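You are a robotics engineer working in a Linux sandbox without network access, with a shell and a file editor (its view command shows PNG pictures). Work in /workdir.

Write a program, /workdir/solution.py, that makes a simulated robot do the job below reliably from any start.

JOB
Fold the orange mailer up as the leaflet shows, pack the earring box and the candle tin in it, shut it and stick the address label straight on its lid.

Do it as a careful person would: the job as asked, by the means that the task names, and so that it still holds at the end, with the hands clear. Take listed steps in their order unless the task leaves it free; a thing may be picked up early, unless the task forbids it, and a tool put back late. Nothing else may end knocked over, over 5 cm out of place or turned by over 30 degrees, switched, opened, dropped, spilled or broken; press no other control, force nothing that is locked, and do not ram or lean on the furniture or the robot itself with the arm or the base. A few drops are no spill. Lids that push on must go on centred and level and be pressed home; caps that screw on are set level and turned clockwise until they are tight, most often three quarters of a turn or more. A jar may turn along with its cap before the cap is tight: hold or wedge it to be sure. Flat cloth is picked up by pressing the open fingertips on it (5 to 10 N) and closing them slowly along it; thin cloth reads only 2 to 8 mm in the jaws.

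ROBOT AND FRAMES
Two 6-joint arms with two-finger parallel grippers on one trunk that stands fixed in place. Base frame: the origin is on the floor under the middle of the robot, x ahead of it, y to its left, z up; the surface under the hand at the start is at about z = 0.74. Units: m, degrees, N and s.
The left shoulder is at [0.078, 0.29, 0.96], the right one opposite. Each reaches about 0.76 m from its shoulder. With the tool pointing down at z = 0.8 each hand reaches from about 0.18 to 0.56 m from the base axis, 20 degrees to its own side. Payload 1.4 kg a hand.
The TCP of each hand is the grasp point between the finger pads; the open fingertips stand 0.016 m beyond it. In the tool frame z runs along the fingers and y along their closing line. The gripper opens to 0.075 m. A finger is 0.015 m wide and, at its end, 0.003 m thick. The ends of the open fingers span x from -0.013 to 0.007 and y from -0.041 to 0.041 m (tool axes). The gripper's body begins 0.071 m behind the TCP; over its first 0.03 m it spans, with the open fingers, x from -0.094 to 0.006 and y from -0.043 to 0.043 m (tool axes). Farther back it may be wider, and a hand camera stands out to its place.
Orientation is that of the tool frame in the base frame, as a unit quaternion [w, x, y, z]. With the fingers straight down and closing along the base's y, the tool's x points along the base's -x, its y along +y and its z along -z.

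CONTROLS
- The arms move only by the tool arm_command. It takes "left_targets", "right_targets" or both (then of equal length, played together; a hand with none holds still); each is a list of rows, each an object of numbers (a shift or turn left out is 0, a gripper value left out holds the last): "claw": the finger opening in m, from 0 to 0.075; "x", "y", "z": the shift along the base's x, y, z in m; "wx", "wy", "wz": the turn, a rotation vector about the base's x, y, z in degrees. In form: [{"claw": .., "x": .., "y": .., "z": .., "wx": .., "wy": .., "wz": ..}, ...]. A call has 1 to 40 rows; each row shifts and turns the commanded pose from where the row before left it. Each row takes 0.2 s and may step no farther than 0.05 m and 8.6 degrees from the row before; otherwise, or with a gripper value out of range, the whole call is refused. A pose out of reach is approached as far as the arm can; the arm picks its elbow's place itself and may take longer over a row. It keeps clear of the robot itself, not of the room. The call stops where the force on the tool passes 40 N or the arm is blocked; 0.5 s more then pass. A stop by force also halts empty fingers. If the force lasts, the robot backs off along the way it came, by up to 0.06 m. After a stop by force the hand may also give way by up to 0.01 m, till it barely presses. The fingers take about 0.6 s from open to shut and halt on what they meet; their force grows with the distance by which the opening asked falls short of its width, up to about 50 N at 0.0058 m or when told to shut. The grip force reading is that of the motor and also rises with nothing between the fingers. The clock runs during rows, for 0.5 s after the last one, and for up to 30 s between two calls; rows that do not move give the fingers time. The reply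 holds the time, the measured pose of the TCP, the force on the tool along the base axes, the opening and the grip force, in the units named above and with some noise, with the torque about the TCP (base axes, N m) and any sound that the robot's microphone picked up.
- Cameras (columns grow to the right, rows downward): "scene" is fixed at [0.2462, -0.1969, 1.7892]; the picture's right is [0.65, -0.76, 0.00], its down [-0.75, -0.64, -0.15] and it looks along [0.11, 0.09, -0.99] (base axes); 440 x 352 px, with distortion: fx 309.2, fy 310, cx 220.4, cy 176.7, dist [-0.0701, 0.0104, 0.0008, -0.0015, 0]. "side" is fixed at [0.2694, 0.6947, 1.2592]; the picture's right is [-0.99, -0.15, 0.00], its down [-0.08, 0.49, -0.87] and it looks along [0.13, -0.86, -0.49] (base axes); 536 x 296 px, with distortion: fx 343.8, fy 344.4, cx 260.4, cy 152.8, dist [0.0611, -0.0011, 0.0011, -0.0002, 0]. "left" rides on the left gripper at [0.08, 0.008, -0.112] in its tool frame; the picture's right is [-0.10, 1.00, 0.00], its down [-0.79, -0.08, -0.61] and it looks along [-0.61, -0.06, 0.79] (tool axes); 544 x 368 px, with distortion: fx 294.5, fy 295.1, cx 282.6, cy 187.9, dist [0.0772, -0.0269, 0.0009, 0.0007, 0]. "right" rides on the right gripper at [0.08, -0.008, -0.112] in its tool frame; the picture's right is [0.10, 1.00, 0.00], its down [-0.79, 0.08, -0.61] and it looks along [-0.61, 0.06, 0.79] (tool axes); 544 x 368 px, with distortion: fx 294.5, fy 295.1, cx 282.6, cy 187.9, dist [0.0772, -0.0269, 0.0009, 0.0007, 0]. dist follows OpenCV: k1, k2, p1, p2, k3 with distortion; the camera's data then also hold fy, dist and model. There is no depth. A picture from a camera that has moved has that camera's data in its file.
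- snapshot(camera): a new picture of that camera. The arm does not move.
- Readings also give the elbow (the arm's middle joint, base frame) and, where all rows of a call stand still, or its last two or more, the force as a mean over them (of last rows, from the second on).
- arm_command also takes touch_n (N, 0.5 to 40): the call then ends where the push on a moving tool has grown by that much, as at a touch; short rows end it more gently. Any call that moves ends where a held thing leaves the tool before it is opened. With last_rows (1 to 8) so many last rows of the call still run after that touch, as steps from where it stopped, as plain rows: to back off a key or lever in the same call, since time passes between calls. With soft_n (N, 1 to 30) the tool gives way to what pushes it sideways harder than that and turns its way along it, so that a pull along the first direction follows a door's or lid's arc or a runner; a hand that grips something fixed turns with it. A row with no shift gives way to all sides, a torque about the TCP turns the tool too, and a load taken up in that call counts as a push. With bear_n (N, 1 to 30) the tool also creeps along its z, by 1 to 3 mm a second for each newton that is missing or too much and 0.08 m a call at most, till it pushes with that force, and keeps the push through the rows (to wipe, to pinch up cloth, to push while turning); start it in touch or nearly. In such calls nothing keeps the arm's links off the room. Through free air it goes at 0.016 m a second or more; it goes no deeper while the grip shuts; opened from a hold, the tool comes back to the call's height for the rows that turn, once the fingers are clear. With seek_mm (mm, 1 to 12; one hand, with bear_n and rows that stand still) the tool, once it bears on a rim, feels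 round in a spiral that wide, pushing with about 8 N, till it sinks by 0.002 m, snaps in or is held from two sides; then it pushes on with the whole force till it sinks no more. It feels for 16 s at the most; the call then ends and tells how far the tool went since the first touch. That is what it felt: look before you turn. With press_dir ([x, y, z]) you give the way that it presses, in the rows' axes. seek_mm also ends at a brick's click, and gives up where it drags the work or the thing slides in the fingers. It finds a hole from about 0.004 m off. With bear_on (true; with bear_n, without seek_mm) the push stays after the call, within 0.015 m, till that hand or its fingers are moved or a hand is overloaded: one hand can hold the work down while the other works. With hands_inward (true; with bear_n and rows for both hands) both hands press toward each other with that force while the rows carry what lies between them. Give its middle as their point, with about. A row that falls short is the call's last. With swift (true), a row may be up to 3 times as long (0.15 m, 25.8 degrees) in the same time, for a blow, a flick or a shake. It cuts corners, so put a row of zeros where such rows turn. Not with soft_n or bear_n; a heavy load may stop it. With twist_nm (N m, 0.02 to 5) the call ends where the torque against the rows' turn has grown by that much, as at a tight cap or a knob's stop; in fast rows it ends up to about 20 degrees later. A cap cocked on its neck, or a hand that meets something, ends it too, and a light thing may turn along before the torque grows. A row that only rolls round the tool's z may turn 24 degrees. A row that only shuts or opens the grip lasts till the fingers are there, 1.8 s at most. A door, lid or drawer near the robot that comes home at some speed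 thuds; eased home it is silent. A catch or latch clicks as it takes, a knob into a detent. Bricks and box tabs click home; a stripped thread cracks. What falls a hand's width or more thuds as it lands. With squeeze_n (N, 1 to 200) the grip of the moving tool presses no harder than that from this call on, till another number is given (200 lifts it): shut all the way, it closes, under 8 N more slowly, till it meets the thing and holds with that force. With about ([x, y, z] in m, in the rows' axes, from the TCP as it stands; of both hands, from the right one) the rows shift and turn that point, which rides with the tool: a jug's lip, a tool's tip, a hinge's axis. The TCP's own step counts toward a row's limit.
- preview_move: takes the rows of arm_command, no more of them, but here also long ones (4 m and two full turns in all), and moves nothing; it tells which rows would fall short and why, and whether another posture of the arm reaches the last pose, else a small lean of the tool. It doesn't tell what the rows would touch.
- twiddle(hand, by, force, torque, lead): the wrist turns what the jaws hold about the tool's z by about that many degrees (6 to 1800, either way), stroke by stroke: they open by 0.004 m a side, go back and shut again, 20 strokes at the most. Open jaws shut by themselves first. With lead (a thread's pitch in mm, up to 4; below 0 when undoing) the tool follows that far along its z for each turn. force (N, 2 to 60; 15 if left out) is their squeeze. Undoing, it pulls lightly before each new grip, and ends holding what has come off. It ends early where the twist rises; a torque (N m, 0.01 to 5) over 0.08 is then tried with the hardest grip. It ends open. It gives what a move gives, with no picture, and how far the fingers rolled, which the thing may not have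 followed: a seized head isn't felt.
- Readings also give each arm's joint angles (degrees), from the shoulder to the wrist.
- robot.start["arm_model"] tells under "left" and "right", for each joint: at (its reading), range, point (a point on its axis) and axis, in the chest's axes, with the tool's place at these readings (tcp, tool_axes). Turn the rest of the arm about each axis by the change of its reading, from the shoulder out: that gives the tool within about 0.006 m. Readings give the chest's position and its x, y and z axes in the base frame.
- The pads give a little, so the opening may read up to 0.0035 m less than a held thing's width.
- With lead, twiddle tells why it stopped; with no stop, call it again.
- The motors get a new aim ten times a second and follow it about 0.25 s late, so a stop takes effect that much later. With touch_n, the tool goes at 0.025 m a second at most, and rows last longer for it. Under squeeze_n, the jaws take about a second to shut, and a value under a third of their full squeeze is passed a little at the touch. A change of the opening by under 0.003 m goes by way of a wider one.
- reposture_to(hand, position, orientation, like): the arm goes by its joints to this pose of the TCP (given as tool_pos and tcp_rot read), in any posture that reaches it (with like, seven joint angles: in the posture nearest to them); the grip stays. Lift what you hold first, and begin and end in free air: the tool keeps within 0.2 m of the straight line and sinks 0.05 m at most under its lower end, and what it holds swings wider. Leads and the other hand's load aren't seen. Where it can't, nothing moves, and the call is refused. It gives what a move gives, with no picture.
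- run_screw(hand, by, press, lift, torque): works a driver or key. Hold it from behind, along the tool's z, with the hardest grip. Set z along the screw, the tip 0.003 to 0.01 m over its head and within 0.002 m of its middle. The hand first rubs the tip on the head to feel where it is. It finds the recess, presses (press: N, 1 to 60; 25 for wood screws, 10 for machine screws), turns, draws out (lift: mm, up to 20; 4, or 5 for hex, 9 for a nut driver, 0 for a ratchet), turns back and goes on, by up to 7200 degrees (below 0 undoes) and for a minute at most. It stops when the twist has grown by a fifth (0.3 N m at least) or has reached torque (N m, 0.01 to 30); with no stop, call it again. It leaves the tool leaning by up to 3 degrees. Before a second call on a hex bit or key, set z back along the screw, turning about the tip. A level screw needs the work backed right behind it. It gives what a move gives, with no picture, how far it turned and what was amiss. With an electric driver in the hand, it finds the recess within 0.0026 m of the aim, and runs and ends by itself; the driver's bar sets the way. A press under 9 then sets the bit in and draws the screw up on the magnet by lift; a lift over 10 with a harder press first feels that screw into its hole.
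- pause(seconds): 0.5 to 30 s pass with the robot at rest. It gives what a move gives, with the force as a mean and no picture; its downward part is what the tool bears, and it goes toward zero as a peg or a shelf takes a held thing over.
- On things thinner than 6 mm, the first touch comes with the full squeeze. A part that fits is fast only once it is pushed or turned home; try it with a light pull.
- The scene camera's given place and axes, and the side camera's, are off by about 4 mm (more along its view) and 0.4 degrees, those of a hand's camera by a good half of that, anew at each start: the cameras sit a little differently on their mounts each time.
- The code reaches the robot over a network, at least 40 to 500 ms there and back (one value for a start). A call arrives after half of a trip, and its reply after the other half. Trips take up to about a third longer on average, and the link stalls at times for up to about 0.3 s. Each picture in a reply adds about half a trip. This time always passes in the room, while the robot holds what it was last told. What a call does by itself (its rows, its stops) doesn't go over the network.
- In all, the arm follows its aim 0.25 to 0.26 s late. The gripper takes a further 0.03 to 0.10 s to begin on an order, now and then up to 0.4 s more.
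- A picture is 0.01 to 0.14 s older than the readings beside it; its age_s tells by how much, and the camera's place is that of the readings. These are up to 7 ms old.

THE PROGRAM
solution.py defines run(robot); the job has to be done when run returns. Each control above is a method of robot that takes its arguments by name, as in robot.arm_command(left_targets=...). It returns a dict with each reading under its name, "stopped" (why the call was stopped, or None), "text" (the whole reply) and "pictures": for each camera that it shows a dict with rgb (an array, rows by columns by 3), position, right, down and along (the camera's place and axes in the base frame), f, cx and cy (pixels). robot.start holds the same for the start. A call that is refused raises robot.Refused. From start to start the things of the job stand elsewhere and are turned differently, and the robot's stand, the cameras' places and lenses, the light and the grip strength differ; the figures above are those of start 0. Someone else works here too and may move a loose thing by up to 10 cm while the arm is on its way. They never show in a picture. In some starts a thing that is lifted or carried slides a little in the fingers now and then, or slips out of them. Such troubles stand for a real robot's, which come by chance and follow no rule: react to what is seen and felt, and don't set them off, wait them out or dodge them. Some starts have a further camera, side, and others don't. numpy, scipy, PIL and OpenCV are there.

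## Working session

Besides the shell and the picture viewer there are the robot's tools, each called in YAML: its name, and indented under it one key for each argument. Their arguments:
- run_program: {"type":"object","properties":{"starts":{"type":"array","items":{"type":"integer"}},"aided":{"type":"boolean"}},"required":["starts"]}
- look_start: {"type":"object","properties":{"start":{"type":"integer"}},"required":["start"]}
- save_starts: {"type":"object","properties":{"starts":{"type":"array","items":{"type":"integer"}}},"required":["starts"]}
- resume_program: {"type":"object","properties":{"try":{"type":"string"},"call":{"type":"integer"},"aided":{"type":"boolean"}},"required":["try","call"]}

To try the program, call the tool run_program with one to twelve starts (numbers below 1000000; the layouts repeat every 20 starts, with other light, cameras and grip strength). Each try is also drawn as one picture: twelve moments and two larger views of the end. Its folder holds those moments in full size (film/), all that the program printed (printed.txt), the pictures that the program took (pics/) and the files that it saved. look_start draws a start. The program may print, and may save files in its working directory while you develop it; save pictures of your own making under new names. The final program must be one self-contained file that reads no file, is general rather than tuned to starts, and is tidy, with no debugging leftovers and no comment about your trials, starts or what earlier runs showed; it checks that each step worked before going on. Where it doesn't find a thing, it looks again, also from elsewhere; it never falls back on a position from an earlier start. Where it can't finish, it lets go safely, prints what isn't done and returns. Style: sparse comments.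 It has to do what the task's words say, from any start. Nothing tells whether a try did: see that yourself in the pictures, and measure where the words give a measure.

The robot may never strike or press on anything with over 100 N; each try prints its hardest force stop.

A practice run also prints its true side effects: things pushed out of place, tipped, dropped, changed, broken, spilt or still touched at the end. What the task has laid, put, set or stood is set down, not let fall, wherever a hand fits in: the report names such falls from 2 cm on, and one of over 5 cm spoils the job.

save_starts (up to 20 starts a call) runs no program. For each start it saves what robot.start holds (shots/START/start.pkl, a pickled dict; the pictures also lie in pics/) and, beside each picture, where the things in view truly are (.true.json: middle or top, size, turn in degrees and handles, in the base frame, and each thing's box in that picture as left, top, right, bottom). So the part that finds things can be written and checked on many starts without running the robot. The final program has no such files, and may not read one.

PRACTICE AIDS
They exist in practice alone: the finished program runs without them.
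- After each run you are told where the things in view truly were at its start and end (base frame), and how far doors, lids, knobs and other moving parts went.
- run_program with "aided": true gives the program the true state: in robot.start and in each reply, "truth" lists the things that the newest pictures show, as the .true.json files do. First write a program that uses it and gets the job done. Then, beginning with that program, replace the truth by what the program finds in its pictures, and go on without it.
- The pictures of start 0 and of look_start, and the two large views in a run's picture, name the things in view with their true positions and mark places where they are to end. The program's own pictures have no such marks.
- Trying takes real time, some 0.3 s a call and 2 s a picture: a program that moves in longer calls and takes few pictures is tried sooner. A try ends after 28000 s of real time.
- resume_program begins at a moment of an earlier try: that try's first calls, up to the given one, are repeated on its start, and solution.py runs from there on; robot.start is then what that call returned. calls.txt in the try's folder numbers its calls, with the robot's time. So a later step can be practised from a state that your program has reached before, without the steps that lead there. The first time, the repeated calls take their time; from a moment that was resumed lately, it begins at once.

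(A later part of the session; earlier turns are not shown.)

```bash
cd /workdir; cat src/vision.py
```

```text
from card import *

# ---------------------------------------------------------------- pictures


class View:
    """A picture, the camera's place and axes (right, down, along), and how far these may be off."""

    def __init__(self, picture, p, R, bodies, slack):
        self.p, self.R, self.slack = p, R, np.repeat(slack, 3)
        self.f = np.array([picture['f'], picture.get('fy', picture['f'])])
        self.c = np.array([picture['cx'], picture['cy']])
        self.dist = np.asarray(picture.get('dist', np.zeros(5)), float)
        self.rgb = picture['rgb'].astype(np.float32)
        soft = cv2.GaussianBlur(self.rgb, (0, 0), 0.6)
        self.orange = (soft[..., 0] - soft[..., 2]) / (soft.sum(2) + 20)
        self.light = np.log(soft[..., 0] + 12)
        self.open = np.ones(self.orange.shape, np.uint8)
        for centres, radii in bodies:
            depth = (centres - p) @ R[:, 2]
            for uv, r, z in zip(self.project(centres), radii, depth):
                if z > r + 5:
                    cv2.circle(self.open, tuple(uv.round().astype(int).tolist()), int(self.f[0] * (r + 3) / z + 2), 0, -1)
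        self.vote = np.clip((self.orange - 0.27) / 0.06, -1, 1)
        self.vote[(self.open == 0) & (self.vote < 0)] = 0

    def project(self, points):
        d = (points - self.p) @ self.R
        xy = d[..., :2] / np.maximum(d[..., 2:], 15)
        x, y = np.clip(xy[..., 0], -1.2, 1.2), np.clip(xy[..., 1], -1.2, 1.2)
        k1, k2, p1, p2, k3 = self.dist
        r2 = np.minimum(x * x + y * y, 1.5)
        skew = np.stack([2 * p1 * x * y + p2 * (r2 + 2 * x * x), p1 * (r2 + 2 * y * y) + 2 * p2 * x * y], -1)
        return (xy * (1 + r2 * (k1 + r2 * (k2 + r2 * k3)))[..., None] + skew) * self.f + self.c

    def at(self, image, uv, outside=np.nan):
        flat = uv.reshape(-1, 2).astype(np.float32)
        return map_coordinates(image, flat.T[::-1], np.float32, order=1, cval=outside).reshape(uv.shape[:-1])

    def cover(self, frames):
        """The pixels that the panels cover."""
        mask = np.zeros(self.orange.shape, np.uint8)
        for name, (R, t) in frames.items():
            corners = SLABS[name] @ R.T + t
            if ((corners - self.p) @ self.R[:, 2]).max() > 15:
                hull = cv2.convexHull((self.project(corners) * 8).astype(np.int32))
                cv2.fillConvexPoly(mask, hull, 1, shift=3)
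        return mask

    def shift(self, step):
        self.p, self.R = self.p + step[:3], turn(step[3:]) @ self.R


# ---------------------------------------------------------------- fitting the mailer to pictures

def _rim():
    """Points along the panels' edges: panel, place, outward direction, and whether the card is cut there."""
    rows = []
    for k, (_, _, _, outline) in enumerate(PANELS.values()):
        for a, b in zip(outline, np.roll(outline, -1, 0)):
            count = int((norm(b - a) - 1) / 4)
            for t in (np.arange(count) + 0.5) / max(count, 1):
                p, out = a + t * (b - a), np.cross(b - a, [0, 0, 1]) / norm(b - a)
                rows.append((k, p, out, owner(p + 1.2 * out) < 0))
    return [np.array(column) for column in zip(*rows)]


def _owners():
    chart = np.full((1200, 1200), -1, np.int32)
    for k, (_, _, _, outline) in enumerate(PANELS.values()):
        cv2.fillPoly(chart, [(outline[:, :2] * 2 + 600).round().astype(np.int32)], k)
    return chart


def owner(points):
    """The number of the panel at these places of the flat blank, or -1."""
    ij = np.clip(points * 2 + 600.5, 0, 1199).astype(int)
    return OWNERS[ij[..., 1], ij[..., 0]]


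OWNERS = _owners()
SLABS = {n: np.vstack([p[3] + [0, 0, CARD / 2], p[3] - [0, 0, CARD / 2]]) for n, p in PANELS.items()}
RIM_PANEL, RIM, RIM_OUT, RIM_CUT = _rim()


def tipped(angle):
    """The base's frame when it is tipped up about the back crease."""
    R, crease = rx(-angle), PANELS['back'][1]
    return R, crease - R @ crease


def pose_of(state):
    return np.array([state['x'], state['y'], state['yaw']])


def posed(state, pose):
    return dict(state, x=pose[0], y=pose[1], yaw=pose[2])


def shape(state):
    """The panels' frames in the world. The mailer rests on its base, or with on_back on its back wall."""
    R, t = place(pose_of(state))
    if state.get('on_back'):
        Rb, tb = tipped(state['back'])
        R, t = R @ Rb, t + R @ tb
    return fold(state, R, t)


def rim_of(frames):
    R = np.array([f[0] for f in frames.values()])[RIM_PANEL]
    t = np.array([f[1] for f in frames.values()])[RIM_PANEL]
    return np.einsum('nij,nj->ni', R, RIM) + t, np.einsum('nij,nj->ni', R, RIM_OUT), R[:, :, 2]


def hidden(view, frames, points, panels):
    """Which of these points of these panels lie behind another panel."""
    behind = np.zeros(len(points), bool)
    for k, (R, t) in enumerate(frames.values()):
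        eye, local = (view.p - t) @ R, (points - t) @ R
        share = (CARD / 2 - eye[2]) / (local[:, 2] - eye[2] + 1e-9)
        near = (share > 0) & ((1 - share) * norm(local - eye) > 2) & (panels != k)
        behind |= near & (owner(eye + share[:, None] * (local - eye)) == k)
    return behind


def edges(view, frames, reach):
    """Seeks the mailer's outline and its dark cut edges within reach (mm) of where the model has them.

    Returns the rim points found, their places, the picture's normals there and the distance along these in pixels,
    which of them are outline, and which rim points were sought.
    """
    mid, out, face = rim_of(frames)
    ray = mid - view.p
    depth = ray @ view.R[:, 2]
    scale = view.f[0] / np.maximum(depth, 15)
    face = face * -np.sign((out * ray).sum(1) * (face * ray).sum(1))[:, None]
    corner = mid + face * CARD / 2
    uv = view.project(corner)
    along = view.project(corner + np.cross(out, face)) - uv
    length = norm(along) + 1e-9
    along /= length[:, None]
    normal = along[:, ::-1] * [1, -1]
    normal *= np.sign(((view.project(corner + out + face) - uv) * normal).sum(1))[:, None]
    band = ((uv - view.project(mid)) * normal).sum(1)
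    cover = view.cover(frames)
    usable = (depth > 60) & (length > 0.3 * scale) & (view.at(view.open, uv, 0) > 0.9)
    outline = usable & (view.at(cover, uv + 2.2 * normal) + view.at(cover, uv + 5 * normal) < 0.3)
    line = usable & ~outline & RIM_CUT & ((out * ray).sum(1) < 0) & (band > 0.6)
    line[line] = ~hidden(view, frames, mid[line], RIM_PANEL[line])
    sought = np.flatnonzero(outline | line)
    if not len(sought):
        return sought, mid[sought], normal[sought], depth[sought], outline[sought], sought
    outline, normal, along, band = outline[sought], normal[sought], along[sought], band[sought]
    points = np.where(outline[:, None], corner[sought], mid[sought])
    far = np.clip(reach * scale[sought], 2.5, 45)
    s = np.arange(-np.ceil(far.max()) - 1, np.ceil(far.max()) + 1.1, 0.5)
    track = view.project(points)[:, None] + normal[:, None] * s[:, None]
    score = np.zeros(track.shape[:2], np.float32)
    o, n = track[outline], normal[outline, None]
    inner, outer = view.at(view.orange, o - 1.2 * n), view.at(view.orange, o + 1.2 * n)
    score[outline] = (inner - outer) / 0.09 * (inner > 0.24) * (outer < 0.3) * (view.at(view.open, o + 2 * n, 0) > 0.9)
    o, wide = track[~outline], (normal * (band[:, None] + 1.8))[~outline, None]
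    step = (along * np.maximum(band, 0.8)[:, None])[~outline, None]
    dark = sum(view.at(view.light, o + k * step) for k in (-2, -1, 0, 1, 2)) / 5
    sides = np.minimum(view.at(view.light, o - wide), view.at(view.light, o + wide))
    score[~outline] = (sides - dark) / 0.12 * (view.at(view.open, o, 0) > 0.9)
    score = np.nan_to_num(score)
    pull = np.minimum(score, 1.5 + 0.3 * score) * (1 - 0.4 * (s / far[:, None]) ** 2) * (np.abs(s) <= far[:, None])
    best = np.clip(pull.argmax(1), 2, len(s) - 3)
    rows = np.arange(len(best))
    peak = np.maximum(score[rows[:, None], best[:, None] + np.arange(-2, 3)] - 0.5 * score[rows, best, None], 0)
    miss = s[best] + 0.5 * peak @ np.arange(-2, 3) / (peak.sum(1) + 1e-9)
    # against the table the blue channel places the outline without the bias of a colour ratio
    around = np.arange(-2, 2.1, 0.5)
    blue = np.diff(view.at(view.rgb[..., 2], view.project(points)[:, None] + normal[:, None] * (miss[:, None] + around)[..., None]))
    blue = np.maximum(np.nan_to_num(blue), 0)
    miss += np.where(outline & (blue.sum(1) > 30), blue ** 2 @ (around[1:] - 0.25) / ((blue ** 2).sum(1) + 1e-9), 0)
    found = pull[rows, best] > 0.9
    return sought[found], points[found], normal[found], miss[found], outline[found], sought


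def fit(views, state, slack, reaches=(10, 6, 4, 2.5, 2), prior=None):
    """Adjusts the state's entries named in slack, and the cameras, to the edges. Returns the state and the evidence."""
    state, prior, names = dict(state), prior or state, list(slack)
    count = len(names)
    stiff = 1 / np.concatenate([[slack[n] for n in names]] + [np.r_[v.slack, 0.4] for v in views]) ** 2
    total = np.r_[[state[n] - prior[n] for n in names], np.zeros(7 * len(views))]
    for reach in reaches:
        frames = shape(state)
        mid = rim_of(frames)[0]
        motion = np.array([(rim_of(shape({**state, n: state[n] + 0.01}))[0] - mid) * 100 for n in names]).reshape(count, len(mid), 3)
        blocks, misses, pixels, seen, asked = [], [], [], [], []
        for k, view in enumerate(views):
            which, points, normal, miss, outline, sought = edges(view, frames, reach)
            d = (points - view.p) @ view.R
            g = np.c_[normal, -(normal * d[:, :2]).sum(1) / d[:, 2]] * view.f[0] / d[:, 2:] @ view.R.T
            J = np.zeros((len(which), len(total)))
            J[:, :count] = np.einsum('kni,ni->nk', motion[:, which], g)
            J[:, count + 7 * k:count + 7 * k + 7] = np.c_[-g, -np.radians(np.cross(points - view.p, g)), outline]
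            blocks.append(J)
            misses.append(miss - outline * total[count + 7 * k + 6])
            pixels.append(view.f[0] / d[:, 2])
            seen.append(which)
            asked.append(sought)
        J, miss, pixels = np.vstack(blocks), np.concatenate(misses), np.concatenate(pixels)
        noise = np.hypot(0.4, 0.5 * pixels)
        step = np.zeros(len(total))
        for share in (0.6, 0.4, 0.25, 0.25):
            rest = miss - J @ step
            trust = 1 / (1 + (rest / np.maximum(1.2 * noise, share * reach * pixels)) ** 2) ** 2 / (2.5 * noise) ** 2
            information = J.T * trust @ J
            step = np.linalg.solve(information + np.diag(stiff), J.T * trust @ miss - stiff * total)
        total += step
        for n, change in zip(names, step):
            state[n] += change
        for k, view in enumerate(views):
            view.shift(step[count + 7 * k:count + 7 * k + 6])
    good = np.concatenate(seen)[np.abs(miss - J @ step) < 2.5 * noise]
    spread = np.sqrt(np.diag(np.linalg.inv(information + np.diag(stiff))))
    tally = lambda which: dict(zip(NAMES, np.bincount(RIM_PANEL[which], minlength=len(NAMES))))
    return state, dict(found=tally(good), sought=tally(np.concatenate(asked)), spread=dict(zip(names, spread)),
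                       information=information, total=total)


def match(views, state):
    """How well the mailer in this state covers the orange of the pictures, in square mm."""
    frames = shape(state)
    middle = frames['base'][1] + [0, 0, 40]
    return sum((norm(middle - v.p) / v.f[0]) ** 2 * v.vote[v.cover(frames) > 0].sum() for v in views)


# ---------------------------------------------------------------- calibration

ERROR_MEAN = np.array([0] * 10 + [-0.8, 0, -0.5, -0.5, 1.8, 0, 0, 0])
ERROR_SPREAD = np.array([0.3, 0.35, 0.2, 2.6, 1.8, 2.2, 10, 4, 2, 0.12, 0.6, 0.4, 0.8, 0.8, 2.3, 0.13, 0.15, 0.12])


def camera_of(picture):
    u, _, v = np.linalg.svd(np.c_[picture['right'], picture['down'], picture['along']])
    return 1000 * np.array(picture['position']) - TABLE, u @ v


def joints_of(arm, picture):
    """The arm's readings when it took this picture."""
    p, R = camera_of(picture)
    R = R @ arm.lens[1].T
    return solve(p - R @ arm.lens[0], R, arm.sg)[0]


def calibrate(arms, sights, pose):
    """Finds the arms' errors from camera poses fitted to the blank at this pose. Returns its better pose and the misfit."""
    def misfit(x):
        for arm, error in zip(arms, x[3:].reshape(2, -1)):
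            arm.correct(ERROR_MEAN + error * ERROR_SPREAD)
        R, t = place(pose + x[:3] * [9, 9, 0.5])
        R = R @ rz(-pose[2])
        rest = [x]
        for arm, q, drag, view, weight in sights:
            p, Rc = arm.camera(q, drag)
            rest.append(weight @ np.r_[p - R @ (view.p - place(pose)[1]) - t, unturn(Rc @ (R @ view.R).T)])
        return np.concatenate(rest)

    start = np.concatenate([np.zeros(3)] + [(a.error - ERROR_MEAN) / ERROR_SPREAD for a in arms])
    x = least_squares(misfit, start, loss='soft_l1', f_scale=2.5, ftol=1e-3, max_nfev=12).x
    return pose + x[:3] * [9, 9, 0.5], np.sqrt(np.mean(misfit(x)[len(x):] ** 2))


def weight_of(evidence):
    """The weight of a fitted camera pose, allowing for the arm's play."""
    doubt = np.linalg.inv(evidence['information'] + np.diag([1e-4] * 6 + [6]))[:6, :6]
    return np.linalg.cholesky(np.linalg.inv(0.5 * doubt + np.diag([0.35] * 3 + [0.06] * 3) ** 2)).T


# ---------------------------------------------------------------- the table and the things on it

CELL = 3.0
GRID = np.stack(np.meshgrid(np.arange(60, 1000, CELL), np.arange(-750, 750, CELL), [0], indexing='ij'), -1)[:, :, 0]
BOX, TIN, LABEL = 'earring box', 'candle tin', 'address label'
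GOODS = (BOX, TIN)
GOODS_HEIGHT, LABEL_HEIGHT = 17, 75
PRINTER = np.array([0, 45, 0]), np.array([120, 140])


def disc(radius):
    return cv2.getStructuringElement(cv2.MORPH_ELLIPSE, (2 * int(radius) + 1,) * 2)


def ring(low, high):
    r = norm(GRID[:25, :25] - GRID[12, 12])
    kernel = ((r >= low) & (r <= high)).astype(np.float32)
    return kernel / kernel.sum()


def block(x, y, *heights):
    return np.array([(i * x / 2, j * y / 2, z) for z in heights for i, j in ((-1, -1), (1, -1), (1, 1), (-1, 1))])


def within(p, x, y):
    return (np.abs(p[..., 0]) <= x / 2) & (np.abs(p[..., 1]) <= y / 2)


def scan(view, cue, z, pattern, size, yaws, allowed=True):
    """The pose at which the cue, seen from above at height z, best follows the pattern (+1 high, -1 low)."""
    half = int(size / CELL)
    top = np.pad(view.at(cue, view.project(GRID + [0, 0, z]), 0), half)
    local = GRID[:2 * half + 1, :2 * half + 1] - GRID[half, half]
    best = -np.inf, None
    for yaw in yaws:
        kernel = pattern(local @ rz(yaw)).astype(np.float32)
        kernel /= np.where(kernel > 0, (kernel > 0).sum(), (kernel < 0).sum())
        score = np.where(allowed, cv2.matchTemplate(top, kernel, cv2.TM_CCORR), -9)
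        i, j = np.unravel_index(score.argmax(), score.shape)
        best = max(best, (score[i, j], (*GRID[i, j, :2], yaw)))
    return np.array(best[1]), best[0]


def hug(view, cue, corners, pose, plane=(EYE, np.zeros(3))):
    """Shifts and turns a convex thing until the cue drops most across its outline. Returns the pose and that drop."""
    def drop(pose, depth):
        R, t = place(pose)
        points = (corners @ R.T + t) @ plane[0].T + plane[1]
        hull = cv2.convexHull(view.project(points).astype(np.float32))[:, 0]
        side = np.roll(hull, -1, 0) - hull
        length = norm(side) + 1e-6
        out = side[:, ::-1] * [1, -1] / length[:, None] * max(0.8, depth * view.f[0] / norm(points[0] - view.p))
        rim = hull + side * np.linspace(0.08, 0.92, 9)[:, None, None]
        step = np.tanh(view.at(cue, rim - out) - view.at(cue, rim + out)) * view.at(view.open, rim, 0)
        return np.nan_to_num(step).mean(0) @ length / length.sum()

    for depth, step in ((4, 3), (2, 1.2), (1, 0.5), (0.7, 0.2)):
        for _ in range(12):
            tries = pose + step * np.r_[np.zeros((1, 3)), EYE, -EYE] * [1, 1, 1.5]
            scores = [drop(p, depth) for p in tries]
            if max(scores) < scores[0] + 1e-5:
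                break
            pose = tries[np.argmax(scores)]
    return pose, drop(pose, 2)


def find_mailer(view, state, yaws):
    """The state moved to where the picture shows the mailer's silhouette, or None."""
    R, t = place(pose_of(state))
    local = GRID[:201, :201] - GRID[100, 100]
    chart = hidden(view, shape(state), local.reshape(-1, 3) @ R.T + t - [0, 0, 2], -1).reshape(201, 201).astype(np.uint8)
    chart = 2.0 * chart - cv2.dilate(chart, disc(4))
    pattern = lambda p: chart[tuple(np.clip(p[..., :2] / CELL + 100.5, 0, 200).astype(int).transpose(2, 0, 1))]
    pose, score = scan(view, view.vote, 0, pattern, 285, yaws)
    return posed(state, pose) if score > 0.5 else None


def find(view, name, allowed=True, height=0):
    """Pose of a thing that stands at this height and how sure that is (over 1 for a clear sight), or None."""
    r, g, b = cv2.GaussianBlur(view.rgb, (0, 0), 0.6).transpose(2, 0, 1)
    z = LABEL_HEIGHT if name == LABEL else height + GOODS_HEIGHT
    allowed = allowed & (cv2.erode(view.at(view.open, view.project(GRID + [0, 0, z]), 0), disc(4)) > 0.5)
    white = np.percentile(r[view.open > 0], 85)
    if name == BOX:
        cue = cv2.morphologyEx(np.clip((b - g) / (r + g + b + 20) / 0.1, 0, 1.5), cv2.MORPH_CLOSE, disc(1))
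        pose, score = scan(view, cue * view.open, z - 3, lambda p: 2.0 * within(p, 56, 40) - within(p, 80, 64), 52,
                           range(0, 180, 15), allowed)
        pose, drop = hug(view, cue, block(56, 40, height, z), pose)
        sure = min(score / 0.7, drop / 0.55)
    elif name == TIN:
        mean = lambda cue, low, high: cv2.filter2D(view.at(cue, view.project(GRID + [0, 0, z]), np.median(cue)), -1,
                                                   ring(low, high))
        red = (r - b) / white
        # a bright orange picture on a dark disc with a paler rim
        score = np.min([(mean(red, 0, 10) - mean(red, 17, 22)) / 0.16, (mean(view.light, 0, 10) - mean(view.light, 17, 21)) / 0.3,
                        (mean(view.light, 27, 33) - mean(view.light, 17, 21)) / 0.3], 0) * allowed
        pose = GRID[np.unravel_index(score.argmax(), score.shape)]
        pose, drop = hug(view, -view.light / 0.35, np.c_[polar(22.3, np.arange(0, 360, 20)).T, np.full(18, z)], pose)
        sure = min(score.max(), drop / 0.3)
    else:
        cue = np.tanh((view.light - np.log(0.62 * white + 12)) / 0.25) * view.open
        pose, score = scan(view, cue, z, lambda p: 1.0 * within(p - [0, 10, 0], 54, 54) - (
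            within(p - [0, 30, 0], 88, 84) & ~within(p, 62, 82)), 90, range(-180, 180, 8), allowed)
        pose, drop = hug(view, view.light / 0.5, block(56, 76, z), pose)
        sure = min(score / 1.3, drop / 0.5)
    return (pose, sure) if sure > 0.6 else None


def bare_table(view, card):
    """The cells of the grid that the picture shows, and those of them that are bare table or under the card."""
    uv = view.project(GRID)
    tone = cv2.GaussianBlur(np.log(view.rgb + 20), (0, 0), 0.7)
    slope = np.hypot(*[cv2.Sobel(tone, -1, dx, 1 - dx) / 8 for dx in (0, 1)]).max(2)
    light, tint = view.at(view.rgb.sum(2), uv, 0), view.at(view.orange, uv, 1)
    seen = cv2.erode(view.at(view.open, uv, 0), disc(2)) > 0.9
    plain = seen & (view.at(slope, uv, 1) < 0.045)
    middle = plain & ~card & within(GRID - [470, 0, 0], 240, 800)
    if middle.sum() < 300:
        return card, card
    bright, glare = np.percentile(light[middle], 75), view.at(view.rgb[..., 0], uv, 0) > 247
    middle &= light > 0.7 * bright
    usual = np.median(tint[middle & ~glare if (middle & ~glare).sum() > 200 else middle])
    plain &= (light > 0.33 * bright) & ((np.abs(tint - usual) < 0.055) | glare & (tint < usual))
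    _, parts, sizes, _ = cv2.connectedComponentsWithStats((~plain).astype(np.uint8))
    return seen, plain | (sizes[parts, cv2.CC_STAT_AREA] < 25) | card


class Room:
    """What stands still: the table's front and right edges, low things on it, and boards that lean back."""

    def __init__(self, fixed, others, state, things):
        x, y = GRID[:, 0, 0], GRID[0, :, 1]
        local = lambda pose: (GRID - place(pose)[1]) @ rz(pose[2])
        card = cv2.dilate((owner(local(pose_of(state))) >= 0).astype(np.uint8), disc(5)) > 0
        seen, bare = np.zeros((2, *card.shape), bool)
        for views in (fixed, others):
            unknown = ~seen
            for view in views:
                shown, free = bare_table(view, card)
                seen, bare = seen | shown, bare | free & unknown
        bare[x < 170] = False
        for name in set(GOODS) & set(things):
            bare |= norm(local(things[name])) < 48
        parts = cv2.connectedComponents(cv2.morphologyEx(bare.astype(np.uint8), cv2.MORPH_OPEN, disc(4)), connectivity=4)[1]
        self.bare = cv2.dilate((parts == np.bincount(parts[parts > 0]).argmax()).astype(np.uint8), disc(1)) > 0
        self.front = self.edge(self.bare[:, np.abs(y) < 420], x, 420)
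        self.right = self.edge(self.bare[x < 800].T, y, things[LABEL][1] - 80 if LABEL in things else -350)
        taken = seen & ~self.bare & (GRID[..., 0] > self.front + 30) & (GRID[..., 1] > self.right + 30)
        taken &= (GRID[..., 0] < 840) & (GRID[..., 1] < 640)
        low, tall = np.zeros((2, *card.shape), np.uint8)
        if LABEL in things:
            printer = local(things[LABEL]) - PRINTER[0]
            taken &= ~within(printer, *(PRINTER[1] + 90))
            low[within(printer, *PRINTER[1])] = 1
        for outline in cv2.findContours(taken.astype(np.uint8), cv2.RETR_EXTERNAL, cv2.CHAIN_APPROX_SIMPLE)[0]:
            hull = cv2.convexHull(outline)
            if cv2.contourArea(hull) * CELL ** 2 > 2500:
                kind = tall if x[outline[:, 0, 1].max()] > 830 else low
                cv2.drawContours(kind, [hull if np.ptp(hull[:, 0], axis=0).max() * CELL < 520 else outline], 0, 1, -1)
        tall = cv2.dilate(tall, np.ones((1, 25), np.uint8))
        tall[x > 830] = 1
        away = lambda mask: np.minimum(cv2.distanceTransform(mask, cv2.DIST_L2, 5) * CELL, 999)
        self.low, self.tall = away(1 - low), away(1 - tall) - away(tall)

    @staticmethod
    def edge(bare, places, latest):
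        """Where most columns first show table."""
        first = places[bare.argmax(0)[bare.any(0)]]
        first = np.r_[first[first < latest], latest]
        return np.median(first[np.abs(first - max(first, key=lambda v: (np.abs(first - v) < 7).sum())) < 7])

    def gaps(self, centres, radii=0):
        """The distance of each sphere from the things on the table and from the wall beside it."""
        i, j = np.clip(((centres[:, :2] - GRID[0, 0, :2]) / CELL + 0.5).astype(int), 0, np.array(GRID.shape[:2]) - 1).T
        z = centres[:, 2]
        return np.minimum(np.minimum(np.hypot(self.low[i, j], np.maximum(z - 80, 0)), (self.tall[i, j] + 0.45 * z) / 1.1),
                          centres[:, 1] - self.right + 10) - radii
```

```bash
cd /workdir; cut -c1-230 runs/056_start17/log.txt; echo; echo ----13; grep -E '==|LOOK|TROUBLE|!|AT|SHOVE' runs/056_start13/log.txt | cut -c1-230
```

```text
== 0 finding the things call 0 t 0 cpu 1
  SEEK 49 earring box (350 304 50) (351 301 8 -130 0)
  SEEK 49 candle tin (450 270 -10) (451 268 8 -139 0)
  SEEK 49 address label (387 -326 -88) (388 -325 75 -88 0)
  room 261.0 -480.0
== 1 raising the back wall call 49 t 66 cpu 7
    55 l(-299 -69 30) e(0 0 2) F(-1 -1 0) o64.7 | (-0 1 0) 
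    56 l(-308 -63 4) e(1 -2 1) F(1 -2 2) o64.7 | (-0 1 0) 
    57 l(-308 -63 4) e(0 1 2) F(0 1 0) o39.0 | (-0 1 0) 
    58 l(-308 -63 42) e(0 3 4) F(1 -0 -2) o39.0 | (-0 1 0) 
    60 l(-417 12 24) e(0 -0 1) F(1 -2 2) o39.0 | (-0 1 0) 
    61 l(-417 12 4) e(2 -2 1) F(1 -2 4) o39.0 | (-0 1 0) 
    62 l(-417 12 4) e(0 -1 -1) F(0 -2 2) o48.1 | (-0 1 0) 
    63 l(-411 -2 96) e(0 1 0) F(0 -1 -1) o48.1 | (-0 1 0) 
    69 l(-285 29 30) e(0 -1 -0) F(0 -1 -0) o72.2 | (-0 1 0) 
    70 l(-287 39 4) e(1 -5 -1) F(-0 -2 1) o72.2 | (-0 1 0) 
    71 l(-287 39 4) e(0 -1 -0) F(0 -3 3) o45.6 | (-0 1 0) 
    72 l(-287 39 42) e(0 -4 -0) F(1 1 -2) o45.6 | (-0 1 0) 
    76 l(-475 -104 24) e(-2 0 1) F(1 1 1) o45.6 | (-0 1 0) 
    77 l(-475 -104 4) e(1 -4 -1) F(2 -0 6) o45.6 | (-0 1 0) 
    78 l(-475 -104 4) e(1 -4 -1) F(1 -1 4) o54.8 | (-0 1 0) 
    79 l(-465 -116 96) e(-2 2 4) F(-1 0 -1) o54.9 | (-0 1 0) 
  SHOVE 79 (375 -10 -97) (380 20 0)
  LOOK 81 (375 -10 -97)   | true (-0 1 0)  | cpu 0.1
    82 r(85 -0 13) e(-0 -0 -2) F(0 0 2) o2.8 l(-60 80 13) e(2 1 1) F(0 2 0) o2.2 | (-0 1 0) 
    83 r(85 -0 3) e(1 -1 2) F(-0 2 11) o2.8 l(-60 80 3) e(2 -1 1) F(0 2 8) o2.2 | (-0 1 0) 
    84 r(-41 85 3) e(6 -3 2) F(5 -3 5) o2.7 l(-103 -68 3) e(-1 6 1) F(-1 4 3) o2.2 | (-33 2 71) 
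    85 r(85 0 53) e(-0 -2 -6) F(-2 -1 -2) o3.0 l(-60 80 53) e(3 1 1) F(1 -0 -3) o2.2 | (1 2 -25) 
  LOOK 91 l r (380 23 -25)   | true (1 -0 0)  | cpu 0.5
  SHOVE 91 (380 23 -25) (380 20 -0)
  LOOK 93 (380 23 -25)   | true (1 0 0)  | cpu 0.1
    94 r(60 -85 13) e(-0 0 1) F(0 -0 1) o3.0 l(-0 235 13) e(-1 0 1) F(-2 -1 2) o2.8 | (1 -0 0) 
    95 r(60 -85 3) e(-1 -0 1) F(0 -1 9) o3.0 l(-0 235 3) e(-2 0 1) F(-2 -3 8) o2.8 | (1 -0 0) 
    96 r(92 -54 3) e(-5 -7 1) F(-3 -4 4) o3.0 l(-100 210 3) e(5 3 1) F(4 3 3) o2.8 | (2 1 15) 
    97 r(60 -85 53) e(-2 -1 -2) F(-3 -1 -1) o3.0 l(0 235 53) e(2 1 2) F(3 -0 -1) o2.8 | (3 3 -10) 
  LOOK 102 l r (382 24 -10)   | true (1 -1 0)  | cpu 0.2
  AT 102 (382 24 -10) s 1 leeway 30
  LOOK 104 (382 23 -10)   | true (1 -0 0)  | cpu 0.1
    107 r(30 -120 9) e(0 2 -2) F(1 -0 1) o71.9 l(-20 98 13) e(-1 -1 -1) F(-1 0 1) o1.6 | (1 -1 0) 
    108 l(-20 98 3) e(-1 -0 -2) F(2 6 23) o0.1 | (1 -1 0) 
    109 r(30 -107 0) e(1 -1 1) F(1 -3 2) o72.2 | (1 -1 0) 
    110 r(30 -77 93) e(0 1 1) F(-4 -12 3) o72.4 | (2 -1 0) t33 F8 B33
    111 r(30 -133 36) e(4 2 2) F(-0 1 0) o62.0 | (2 -1 0) t6 B6
    112 r(30 -86 10) e(2 3 3) F(-3 -2 0) o61.8 | (2 -1 0) t14 B14
  ! 113 None right hand out of reach, approached as far as the arm can: row 18 (row 18: the arm would meet the other arm; short by 0.012 m and 0.0 degrees)
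    113 r(30 119 122) e(-1 -6 8) F(-2 -4 0) o48.3 | (2 -1 0) t116 B115
  TROUBLE 113 a move was stopped: out of reach
  LOOK 122 l r (403 110 2) ob B55 | true (1 22 0) t55 B54 | cpu 1.0
== 2 creasing the back wall call 122 t 188 cpu 13
  TROUBLE 122 the mailer cannot be brought within reach
  LOOK 129 l r (403 111 2) ob B55 | true (1 -1 -0) t55 B54 | cpu 0.7
  TROUBLE 129 the mailer cannot be brought within reach
  LOOK 134 l r (403 111 2) ob B54 | true (1 -1 -0) t55 B54 | cpu 0.6
  TROUBLE 134 the mailer cannot be brought within reach
  LOOK 139 l r (403 112 2) ob B54 | true (1 -1 -0) t55 B54 | cpu 0.6
  TROUBLE 139 the mailer has not taken the fold
GAVE UP creasing the back wall

----13
== 0 finding the things call 0 t 0 cpu 1
== 1 raising the back wall call 59 t 88 cpu 7
  SHOVE 75 (393 19 -64) (380 20 0)
  LOOK 77 (393 19 -64)   | true (0 1 0)  | cpu 0.1
  LOOK 86 l r (387 29 -9)   | true (2 0 0)  | cpu 0.2
  AT 86 (387 29 -9) s 1 leeway 30
  LOOK 88 (387 29 -9)   | true (2 0 0)  | cpu 0.1
  ! 97 None right hand out of reach, approached as far as the arm can: row 18 (row 18: the arm would meet the other arm; short by 0.014 m and 0.0 degrees)
  TROUBLE 97 a move was stopped: out of reach
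  LOOK 106 l r (394 77 -3) ob B60 | true (1 -0 -0) t60 B60 | cpu 0.8
== 2 creasing the back wall call 106 t 177 cpu 10
  TROUBLE 106 the mailer cannot be brought within reach
  LOOK 112 l r (393 77 -4) ob B60 | true (2 0 0) t60 B60 | cpu 0.6
  TROUBLE 112 the mailer cannot be brought within reach
  LOOK 117 l r (393 77 -4) ob B60 | true (1 0 0) t60 B60 | cpu 0.8
  TROUBLE 117 the mailer cannot be brought within reach
  LOOK 122 l r (394 77 -4) ob B59 | true (1 0 0) t60 B60 | cpu 0.7
  TROUBLE 122 the mailer has not taken the fold
```

```bash
cd /workdir; sed -n '/== 1/,$p' runs/056_start18/log.txt | grep -vE '^    [0-9]+ [lr]\(.*o(3[0-9]|4[0-9]|5[0-9]|6[0-9]|7[0-9])\.[0-9] \| \(-?[0-9] -?[0-9] -?[0-9]\) $' | cut -c1-250; ls runs/056_start18
```

```text
== 1 raising the back wall call 50 t 82 cpu 7
  SHOVE 64 (507 41 -155) (400 20 -180)
  LOOK 66 (507 41 -155)   | true (-3 -2 -0)  | cpu 0.1
    67 r(60 80 13) e(-0 -1 -2) F(-1 -1 1) o1.9 l(-170 -0 13) e(6 4 2) F(-1 1 -0) o1.8 | (-3 -2 -0) 
    68 r(60 80 3) e(0 -1 1) F(3 0 7) o1.9 l(-170 -0 3) e(6 3 2) F(5 -5 10) o1.8 | (-3 -2 -0) 
    69 r(194 19 3) e(-11 2 3) F(-4 0 6) o2.1 l(-48 46 3) e(-2 6 3) F(-4 2 3) o1.7 | (83 -19 -21) 
    70 r(60 80 53) e(-3 2 -0) F(-2 -1 -1) o2.2 l(-170 -0 53) e(2 -1 -1) F(-3 1 -2) o1.8 | (-23 -1 4) 
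  LOOK 76 l r (421 18 -176)   | true (-2 -2 0)  | cpu 0.2
  AT 76 (421 18 -176) s -1 leeway 15
  LOOK 78 (421 18 -176)   | true (-2 -3 0)  | cpu 0.1
    81 l(-30 -120 9) e(1 -1 -1) F(-2 0 1) o71.6 r(20 98 13) e(-1 -1 -1) F(1 0 1) o2.1 | (-2 -2 0) 
    82 r(20 98 3) e(0 -1 -4) F(-2 5 23) o1.2 | (-2 -2 0) 
    84 l(-30 -77 93) e(2 2 -0) F(3 -10 3) o72.5 | (-2 -2 0) t33 F7 B32
    85 l(-30 -133 36) e(-3 0 4) F(0 -0 1) o61.5 | (-2 -3 0) t6 B6
    86 l(-30 -86 10) e(0 -0 2) F(4 -2 1) o61.6 | (-3 -3 -1) t13 B13
    87 l(-30 119 122) e(2 3 1) F(4 -5 -0) o47.8 | (-3 -3 -1) t120 F4 B119
    88 l(-30 -73 161) e(-0 -2 -0) F(0 1 -2) o47.6 | (-3 -3 -1) t59 B59
    89 r(20 138 58) e(-1 -2 -0) F(-0 -1 0) o1.9 | (-3 -3 -1) t56 B56
  LOOK 94 l r (422 19 -177) ob B56 | true (-3 -2 -0) t56 B56 | cpu 0.6
== 2 creasing the back wall call 94 t 175 cpu 9
  AT 94 (422 19 -177) s -1 leeway 30
  LOOK 96 (422 19 -177) ob B56 | true (-2 -3 -0) t56 B56 | cpu 0.1
    97 l(-20 -51 93) e(1 0 1) F(-0 -0 1) o2.9 r(-0 245 13) e(-1 3 0) F(-0 -0 2) o1.9 | (-3 -2 -0) t56 B56
    98 r(-0 245 3) e(-0 4 -2) F(-3 1 16) o1.4 | (-3 -2 -0) t56 B56
    99 l(-20 168 72) e(1 2 3) F(6 -5 3) o2.8 | (-2 98 -0) t154 F3 B137 L16
    101 l(-20 -53 180) e(1 -3 -1) F(-0 0 -2) o2.8 | (-3 -2 -0) t86 B82 L4
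    102 r(-0 260 63) e(1 -1 -0) F(-1 -1 -1) o2.1 | (-3 -2 -0) t81 B80 L4
  LOOK 107 l r (422 18 -177) ob B81 | true (-2 -3 -0) t81 B80 L4 | cpu 0.7
== 3 the front wall call 107 t 226 cpu 10
  AT 107 (422 18 -177) s -1 leeway 30
  LOOK 109 (422 19 -177) ob B81 | true (-2 41 0) t81 B80 | cpu 0.1
    112 l(-32 33 119) e(-2 1 1) F(-0 -1 1) o39.7 | (-2 -3 -0) t81 B80 L4
    113 l(-32 33 119) e(-2 1 -1) F(1 -2 -0) o2.1 | (-2 -2 -0) t81 B81 L4
    114 l(-32 -47 17) e(-3 1 -2) F(3 -3 6) o2.2 | (-4 -1 1) F105 B59 L4
    116 l(-32 -57 17) e(-4 0 -1) F(-0 1 0) o2.0 | (-4 -3 -0) F70 B59 L4
    117 l(-32 -57 17) e(-4 0 -1) F(-1 1 -2) o50.4 | (-4 -3 -0) F60 B59 L4
    118 l(-32 -84 91) e(-4 2 1) F(-0 0 -2) o50.4 | (-4 -3 -0) F60 B59 L4
  LOOK 123 l r (424 19 -177)  F28 B59 | true (-2 -2 1) F60 B59 L4 | cpu 0.7
  AT 123 (424 19 -177) s -1 leeway 30
  LOOK 125 (424 22 -177)  F28 B57 | true (-2 1 1) F60 B59 L4 | cpu 0.2
    128 l(-32 -2 106) e(-1 0 3) F(-2 -0 0) o40.1 | (-2 -2 1) F60 B59 L4
    129 l(-32 -2 106) e(0 -1 3) F(1 -2 0) o0.0 | (-2 -2 1) F60 B59 L4
  TROUBLE 129 the front wall is not between the fingers
  ! 131 None right hand out of reach, approached as far as the arm can: row 3 (row 3: joint 4 at its end (1 is at the shoulder); short by 0.012 m and 0.0 degrees)
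  LOOK 137 l r (424 18 -176)  F59 B63 | true (-3 -3 0) F60 B61 L4 | cpu 0.7
== 4 the right ears call 137 t 281 cpu 12
  SHOVE 137 (424 18 -176) (400 20 -90)
  LOOK 140 (424 18 -176)  F59 B63 | true (11 -23 -2) F59 B129 T-10 | cpu 0.3
  TROUBLE 140 the mailer does not look as it should
  ! 141 stopped in row 4 (right hand): the held thing left the tool; the commanded pose is now the measured one
  LOOK 147 l r (395 54 -184)  F59 B69 b-9 | true (-4 -5 -0) F59 B78 L5 | cpu 1.5
  SHOVE 147 (395 54 -184) (400 20 -90)
  LOOK 150 (384 75 -181)  F58 B69 b-9 | true (1 -3 -1) t4 F59 B135 L-4 T-17 | cpu 0.3
  TROUBLE 150 the mailer has been moved
  ! 151 stopped in row 3 (right hand): the held thing left the tool; the commanded pose is now the measured one
  LOOK 157 l r (373 93 -188)  F59 B66 b-10 | true (-1 -2 1) F59 B79 T-6 | cpu 0.4
  SHOVE 157 (373 93 -188) (400 20 -90)
  ! 159 stopped in row 9 (right hand): the held thing left the tool; the commanded pose is now the measured one right hand out of reach, approached as far as the arm can: row 8 (row 8: the arm would meet the other arm; short by 0.005 m and 2.0 degree
  ! 160 None right hand out of reach, approached as far as the arm can: row 3 (row 3: the arm would meet the other arm; short by 0.015 m and 6.0 degrees)
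  TROUBLE 160 a move through free air was stopped: out of reach
  LOOK 167 l r (501 199 -225)  F58 B67 f--3 b-15 | true (3 -4 -0) t12 F59 B71 T-5 | cpu 2.0
  TROUBLE 167 the mailer has not taken the fold
GAVE UP the right ears
calls.txt
film
film.png
job01.pkl
job02.pkl
job03.pkl
job04.pkl
log.txt
look066.pkl
look076.pkl
look078.pkl
look094.pkl
look096.pkl
look107.pkl
look109.pkl
look123.pkl
look125.pkl
look137.pkl
look140.pkl
look147.pkl
look150.pkl
look157.pkl
look167.pkl
pics
printed.txt
solution.py
```

View /workdir/runs/056_start18/film.png

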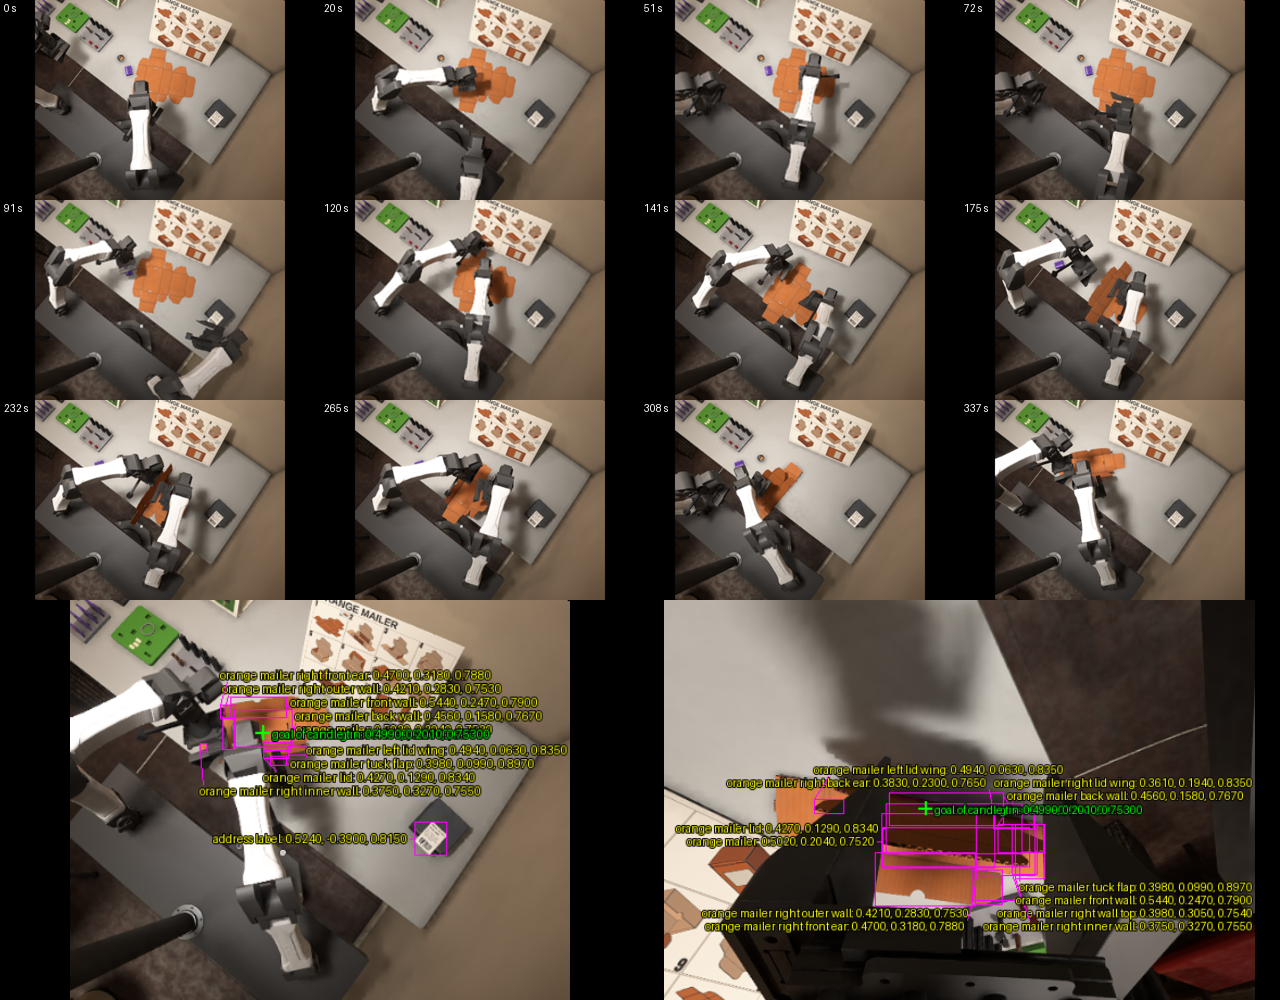

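```bash
cd /workdir; ls runs/056_start18/pics | tr '\n' ' '; sed -n '135,145p' runs/056_start18/calls.txt | cut -c1-300; cat dev/tools.py | head -60; cat dev/mock.py
```

```text
000_left.json 000_left.png 000_right.json 000_right.png 000_scene.json 000_scene.png 000_side.json 000_side.png 003_scene.json 003_scene.png 004_scene.json 004_scene.png 008_left.json 008_left.png 011_left.json 011_left.png 015_left.json 015_left.png 019_left.json 019_left.png 023_left.json 023_left.png 026_left.json 026_left.png 027_scene.json 027_scene.png 032_right.json 032_right.png 036_right.json 036_right.png 039_right.json 039_right.png 043_right.json 043_right.png 047_right.json 047_right.png 051_right.json 051_right.png 052_scene.json 052_scene.png 054_scene.json 054_scene.png 058_left.json 058_left.png 059_right.json 059_right.png 060_scene.json 060_scene.png 064_left.json 064_left.png 081_scene.json 081_scene.png 091_scene.json 091_scene.png 092_left.json 092_left.png 093_right.json 093_right.png 095_scene.json 095_scene.png 112_scene.json 112_scene.png 113_left.json 113_left.png 114_right.json 114_right.png 116_scene.json 116_scene.png 126_scene.json 126_scene.png 127_left.json 127_left.png 128_right.json 128_right.png 130_scene.json 130_scene.png 144_scene.json 144_scene.png 145_left.json 145_left.png 146_right.json 146_right.png 148_scene.json 148_scene.png 159_scene.json 159_scene.png 160_left.json 160_left.png 161_right.json 161_right.png 164_scene.json 164_scene.png 169_scene.json 169_scene.png 170_left.json 170_left.png 171_right.json 171_right.png 174_scene.json 174_scene.png 179_scene.json 179_scene.png 180_left.json 180_left.png 181_right.json 181_right.png 190_scene.json 190_scene.png 191_left.json 191_left.png 192_right.json 192_right.png 135 280.9 s snapshot
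136 281.6 s snapshot
137 282.2 s snapshot
138 285.8 s arm_command
139 288.2 s arm_command
140 288.6 s snapshot
141 290.8 s arm_command
142 293.3 s arm_command
143 296.2 s arm_command
144 297.7 s pause
145 298.1 s snapshot
import numpy as np, cv2, json, pickle, glob
from PIL import Image
def loadpic(path):
    c=json.load(open(path.replace('.png','.json')))
    for k in ('position','right','down','along','dist'): c[k]=np.array(c[k],float)
    c['rgb']=np.array(Image.open(path).convert('RGB'))
    return c
def project(c,P):
    P=np.asarray(P,float); d=P-c['position']
    z=d@c['along']; x=d@c['right']/z; y=d@c['down']/z
    k1,k2,p1,p2,k3=c['dist']; r2=x*x+y*y
    g=1+r2*(k1+r2*(k2+r2*k3))
    u=x*g+2*p1*x*y+p2*(r2+2*x*x); v=y*g+p1*(r2+2*y*y)+2*p2*x*y
    bad=(z<0.01)|(r2>2.0)
    return np.stack([np.where(bad,-1e3,u*c['f']+c['cx']),np.where(bad,-1e3,v*c['fy']+c['cy'])],-1)
def topview(c,z=0.742,x0=0.1,x1=0.95,y0=-0.6,y1=0.6,res=0.001):
    xs=np.arange(x1,x0,-res); ys=np.arange(y1,y0,-res)
    X,Y=np.meshgrid(xs,ys,indexing='ij')
    uv=project(c,np.stack([X,Y,np.full_like(X,z)],-1)).astype(np.float32)
    return cv2.remap(c['rgb'],uv[...,0],uv[...,1],cv2.INTER_CUBIC)
def truth(s):
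    T={}
    for f in glob.glob(f'/workdir/shots/{s}/pics/*.true.json'):
        for t in json.load(open(f))['things']: T[t['name']]=t
    return T
def montage(ims,cols,path,scale=1.0):
    ims=[cv2.resize(i,None,fx=scale,fy=scale,interpolation=cv2.INTER_CUBIC if scale>1 else cv2.INTER_AREA) if scale!=1 else i for i in ims]
    h=max(i.shape[0] for i in ims); w=max(i.shape[1] for i in ims)
    M=np.zeros((h*((len(ims)+cols-1)//cols),w*cols,3),np.uint8)
    for k,i in enumerate(ims):
        M[(k//cols)*h:(k//cols)*h+i.shape[0],(k%cols)*w:(k%cols)*w+i.shape[1]]=i
    Image.fromarray(M).save(path)
import sys,pickle,time,traceback; sys.path.insert(0,'/workdir/src'); sys.path.insert(0,'/workdir/dev')
from task import *
import plan,tools,hands
np.set_printoptions(suppress=True,precision=0,linewidth=200)
class M:
    class Refused(Exception): pass
    def __init__(s,d): s.start=d; s.P={h:[*Arm(h,d).seen,75] for h in HANDS}; s.t=0; s.n=0; s.w=2.2
    def reply(s):
        r={'stopped':None,'text':''}; s.n+=1
        for h,(p,R,c) in s.P.items():
            x,y,z,w=Rotation.from_matrix(R).as_quat(); r.update({h+'_tool_pos':(p+TABLE)/1000,h+'_tcp_rot':[w,x,y,z],h+'_opening':max(c,s.w)/1000})
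        return r
    def arm_command(s,**k):
        for h in HANDS:
            for r in k.get(h+'_targets',()):
                p,R,c=s.P[h]; s.P[h]=[p+1000*np.array([r['x'],r['y'],r['z']]),turn([r['wx'],r['wy'],r['wz']])@R,r['claw']*1000]
                q,room=solve(*s.P[h][:2],SIDE[h])
                if min(room,(q-LIMITS[:,0]).min(),(LIMITS[:,1]-q).min())<0: s.bad=getattr(s,'bad',0)+1
        s.t+=.2*max(len(k.get(h+'_targets',())) for h in HANDS)+.8
        return s.reply()
    def pause(s,seconds): s.t+=seconds; return s.reply()
class J(Job):
    def survey(s):
        n=s.n; T=tools.truth(n); P=lambda k:np.array([*np.array(T[k]['centre'][:2])*1000,T[k]['yaw']])
        s.state=posed(FLAT,P('orange mailer')); s.things={k:P(k) for k in (BOX,TIN,LABEL)}
        pic=s.robot.start['pictures']['scene']
        s.room=Room([View(pic,*camera_of(pic),[a.body() for a in s.arms.values()],(1,1))],[],s.state,s.things)
        s.room.front=FRONT.get(n,s.room.front); s.fly(PARK)
        s.out('room',s.room.front,s.room.right,pose_of(s.state))
    def out(s,*a):
        if V: print('   ',*a)
    def look(s,*h,**k): s.pics+=(1+len(h))*(s.tape is None)
    def confirm(s,*h): s.pics+=s.tape is None
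    def view(s,*a): s.pics+=1
    def settle(s,*a,**k): pass
    def seek(s,name,views=()):
        if name not in s.things: s.things[name]=np.r_[s.last[:2],0]
    def pick(s,name,hand,way,width):
        plan.find=lambda *a:(s.things[name],2); pw=s.play_ways
        def f(p,**k):
            if k.get('squeeze_n')==20: s.robot.w=width
            pw(p,**k)
        s.play_ways=f; s.out('pick',name,s.things[name],hand,round(s.ease(hand,way,name))); Job.pick(s,name,hand,way,width); del s.play_ways; s.moves+='p'
    def put(s,name,hand,way): s.out('put',way.tip); Job.put(s,name,hand,way); s.robot.w=2.2; s.last=way.tip
    def shove(s,path):
        Job.shove(s,path); s.out('shove',path[0],'->',pose_of(s.state),'of',path[-1]); s.moves+='s'
    def why(s,moments,pose):
        R,t=place(pose); r=min((m,k,j) for k,mo in enumerate(moments) for j,m in enumerate(s.margins(mo,R,t)))
        return '%.0f #%d.%d/%d %s'%(*r,len(moments),{h[0]:w.tip.round().astype(int).tolist() for h,w in moments[r[1]][0].items()} if r[0]<ENOUGH else '')
    def arrange(s,stages,plans):
        try: Job.arrange(s,stages,plans)
        finally:
            m=s.rehearse(s.s,*stages)[0]; l=s.leeway(list(m),pose_of(s.state)); s.moves+='%.0f '%l
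            s.out('at',pose_of(s.state),'s',s.s,s.why(m,pose_of(s.state)))
    def recover(s,t): raise RuntimeError(t)
FRONT={}
V='-v' in sys.argv
if __name__=='__main__':
  for n in [int(a) for a in sys.argv[1:] if a.isdigit()]:
    m=M(pickle.load(open(f'/workdir/shots/{n}/start.pkl','rb'))); j=J(m); j.n=n; j.pics=0; j.moves=''; t0=time.process_time()
    try:
        for name,f in j.chores():
            if V: print(name)
            f()
    except RuntimeError as e: print('FAIL',name,e)
    print(n,'front %d'%j.room.front,j.moves,'| t %.0f calls %d pics %d cpu %.0f bad %d'%(m.t,m.n,j.pics,time.process_time()-t0,getattr(m,'bad',0)),flush=True)
```

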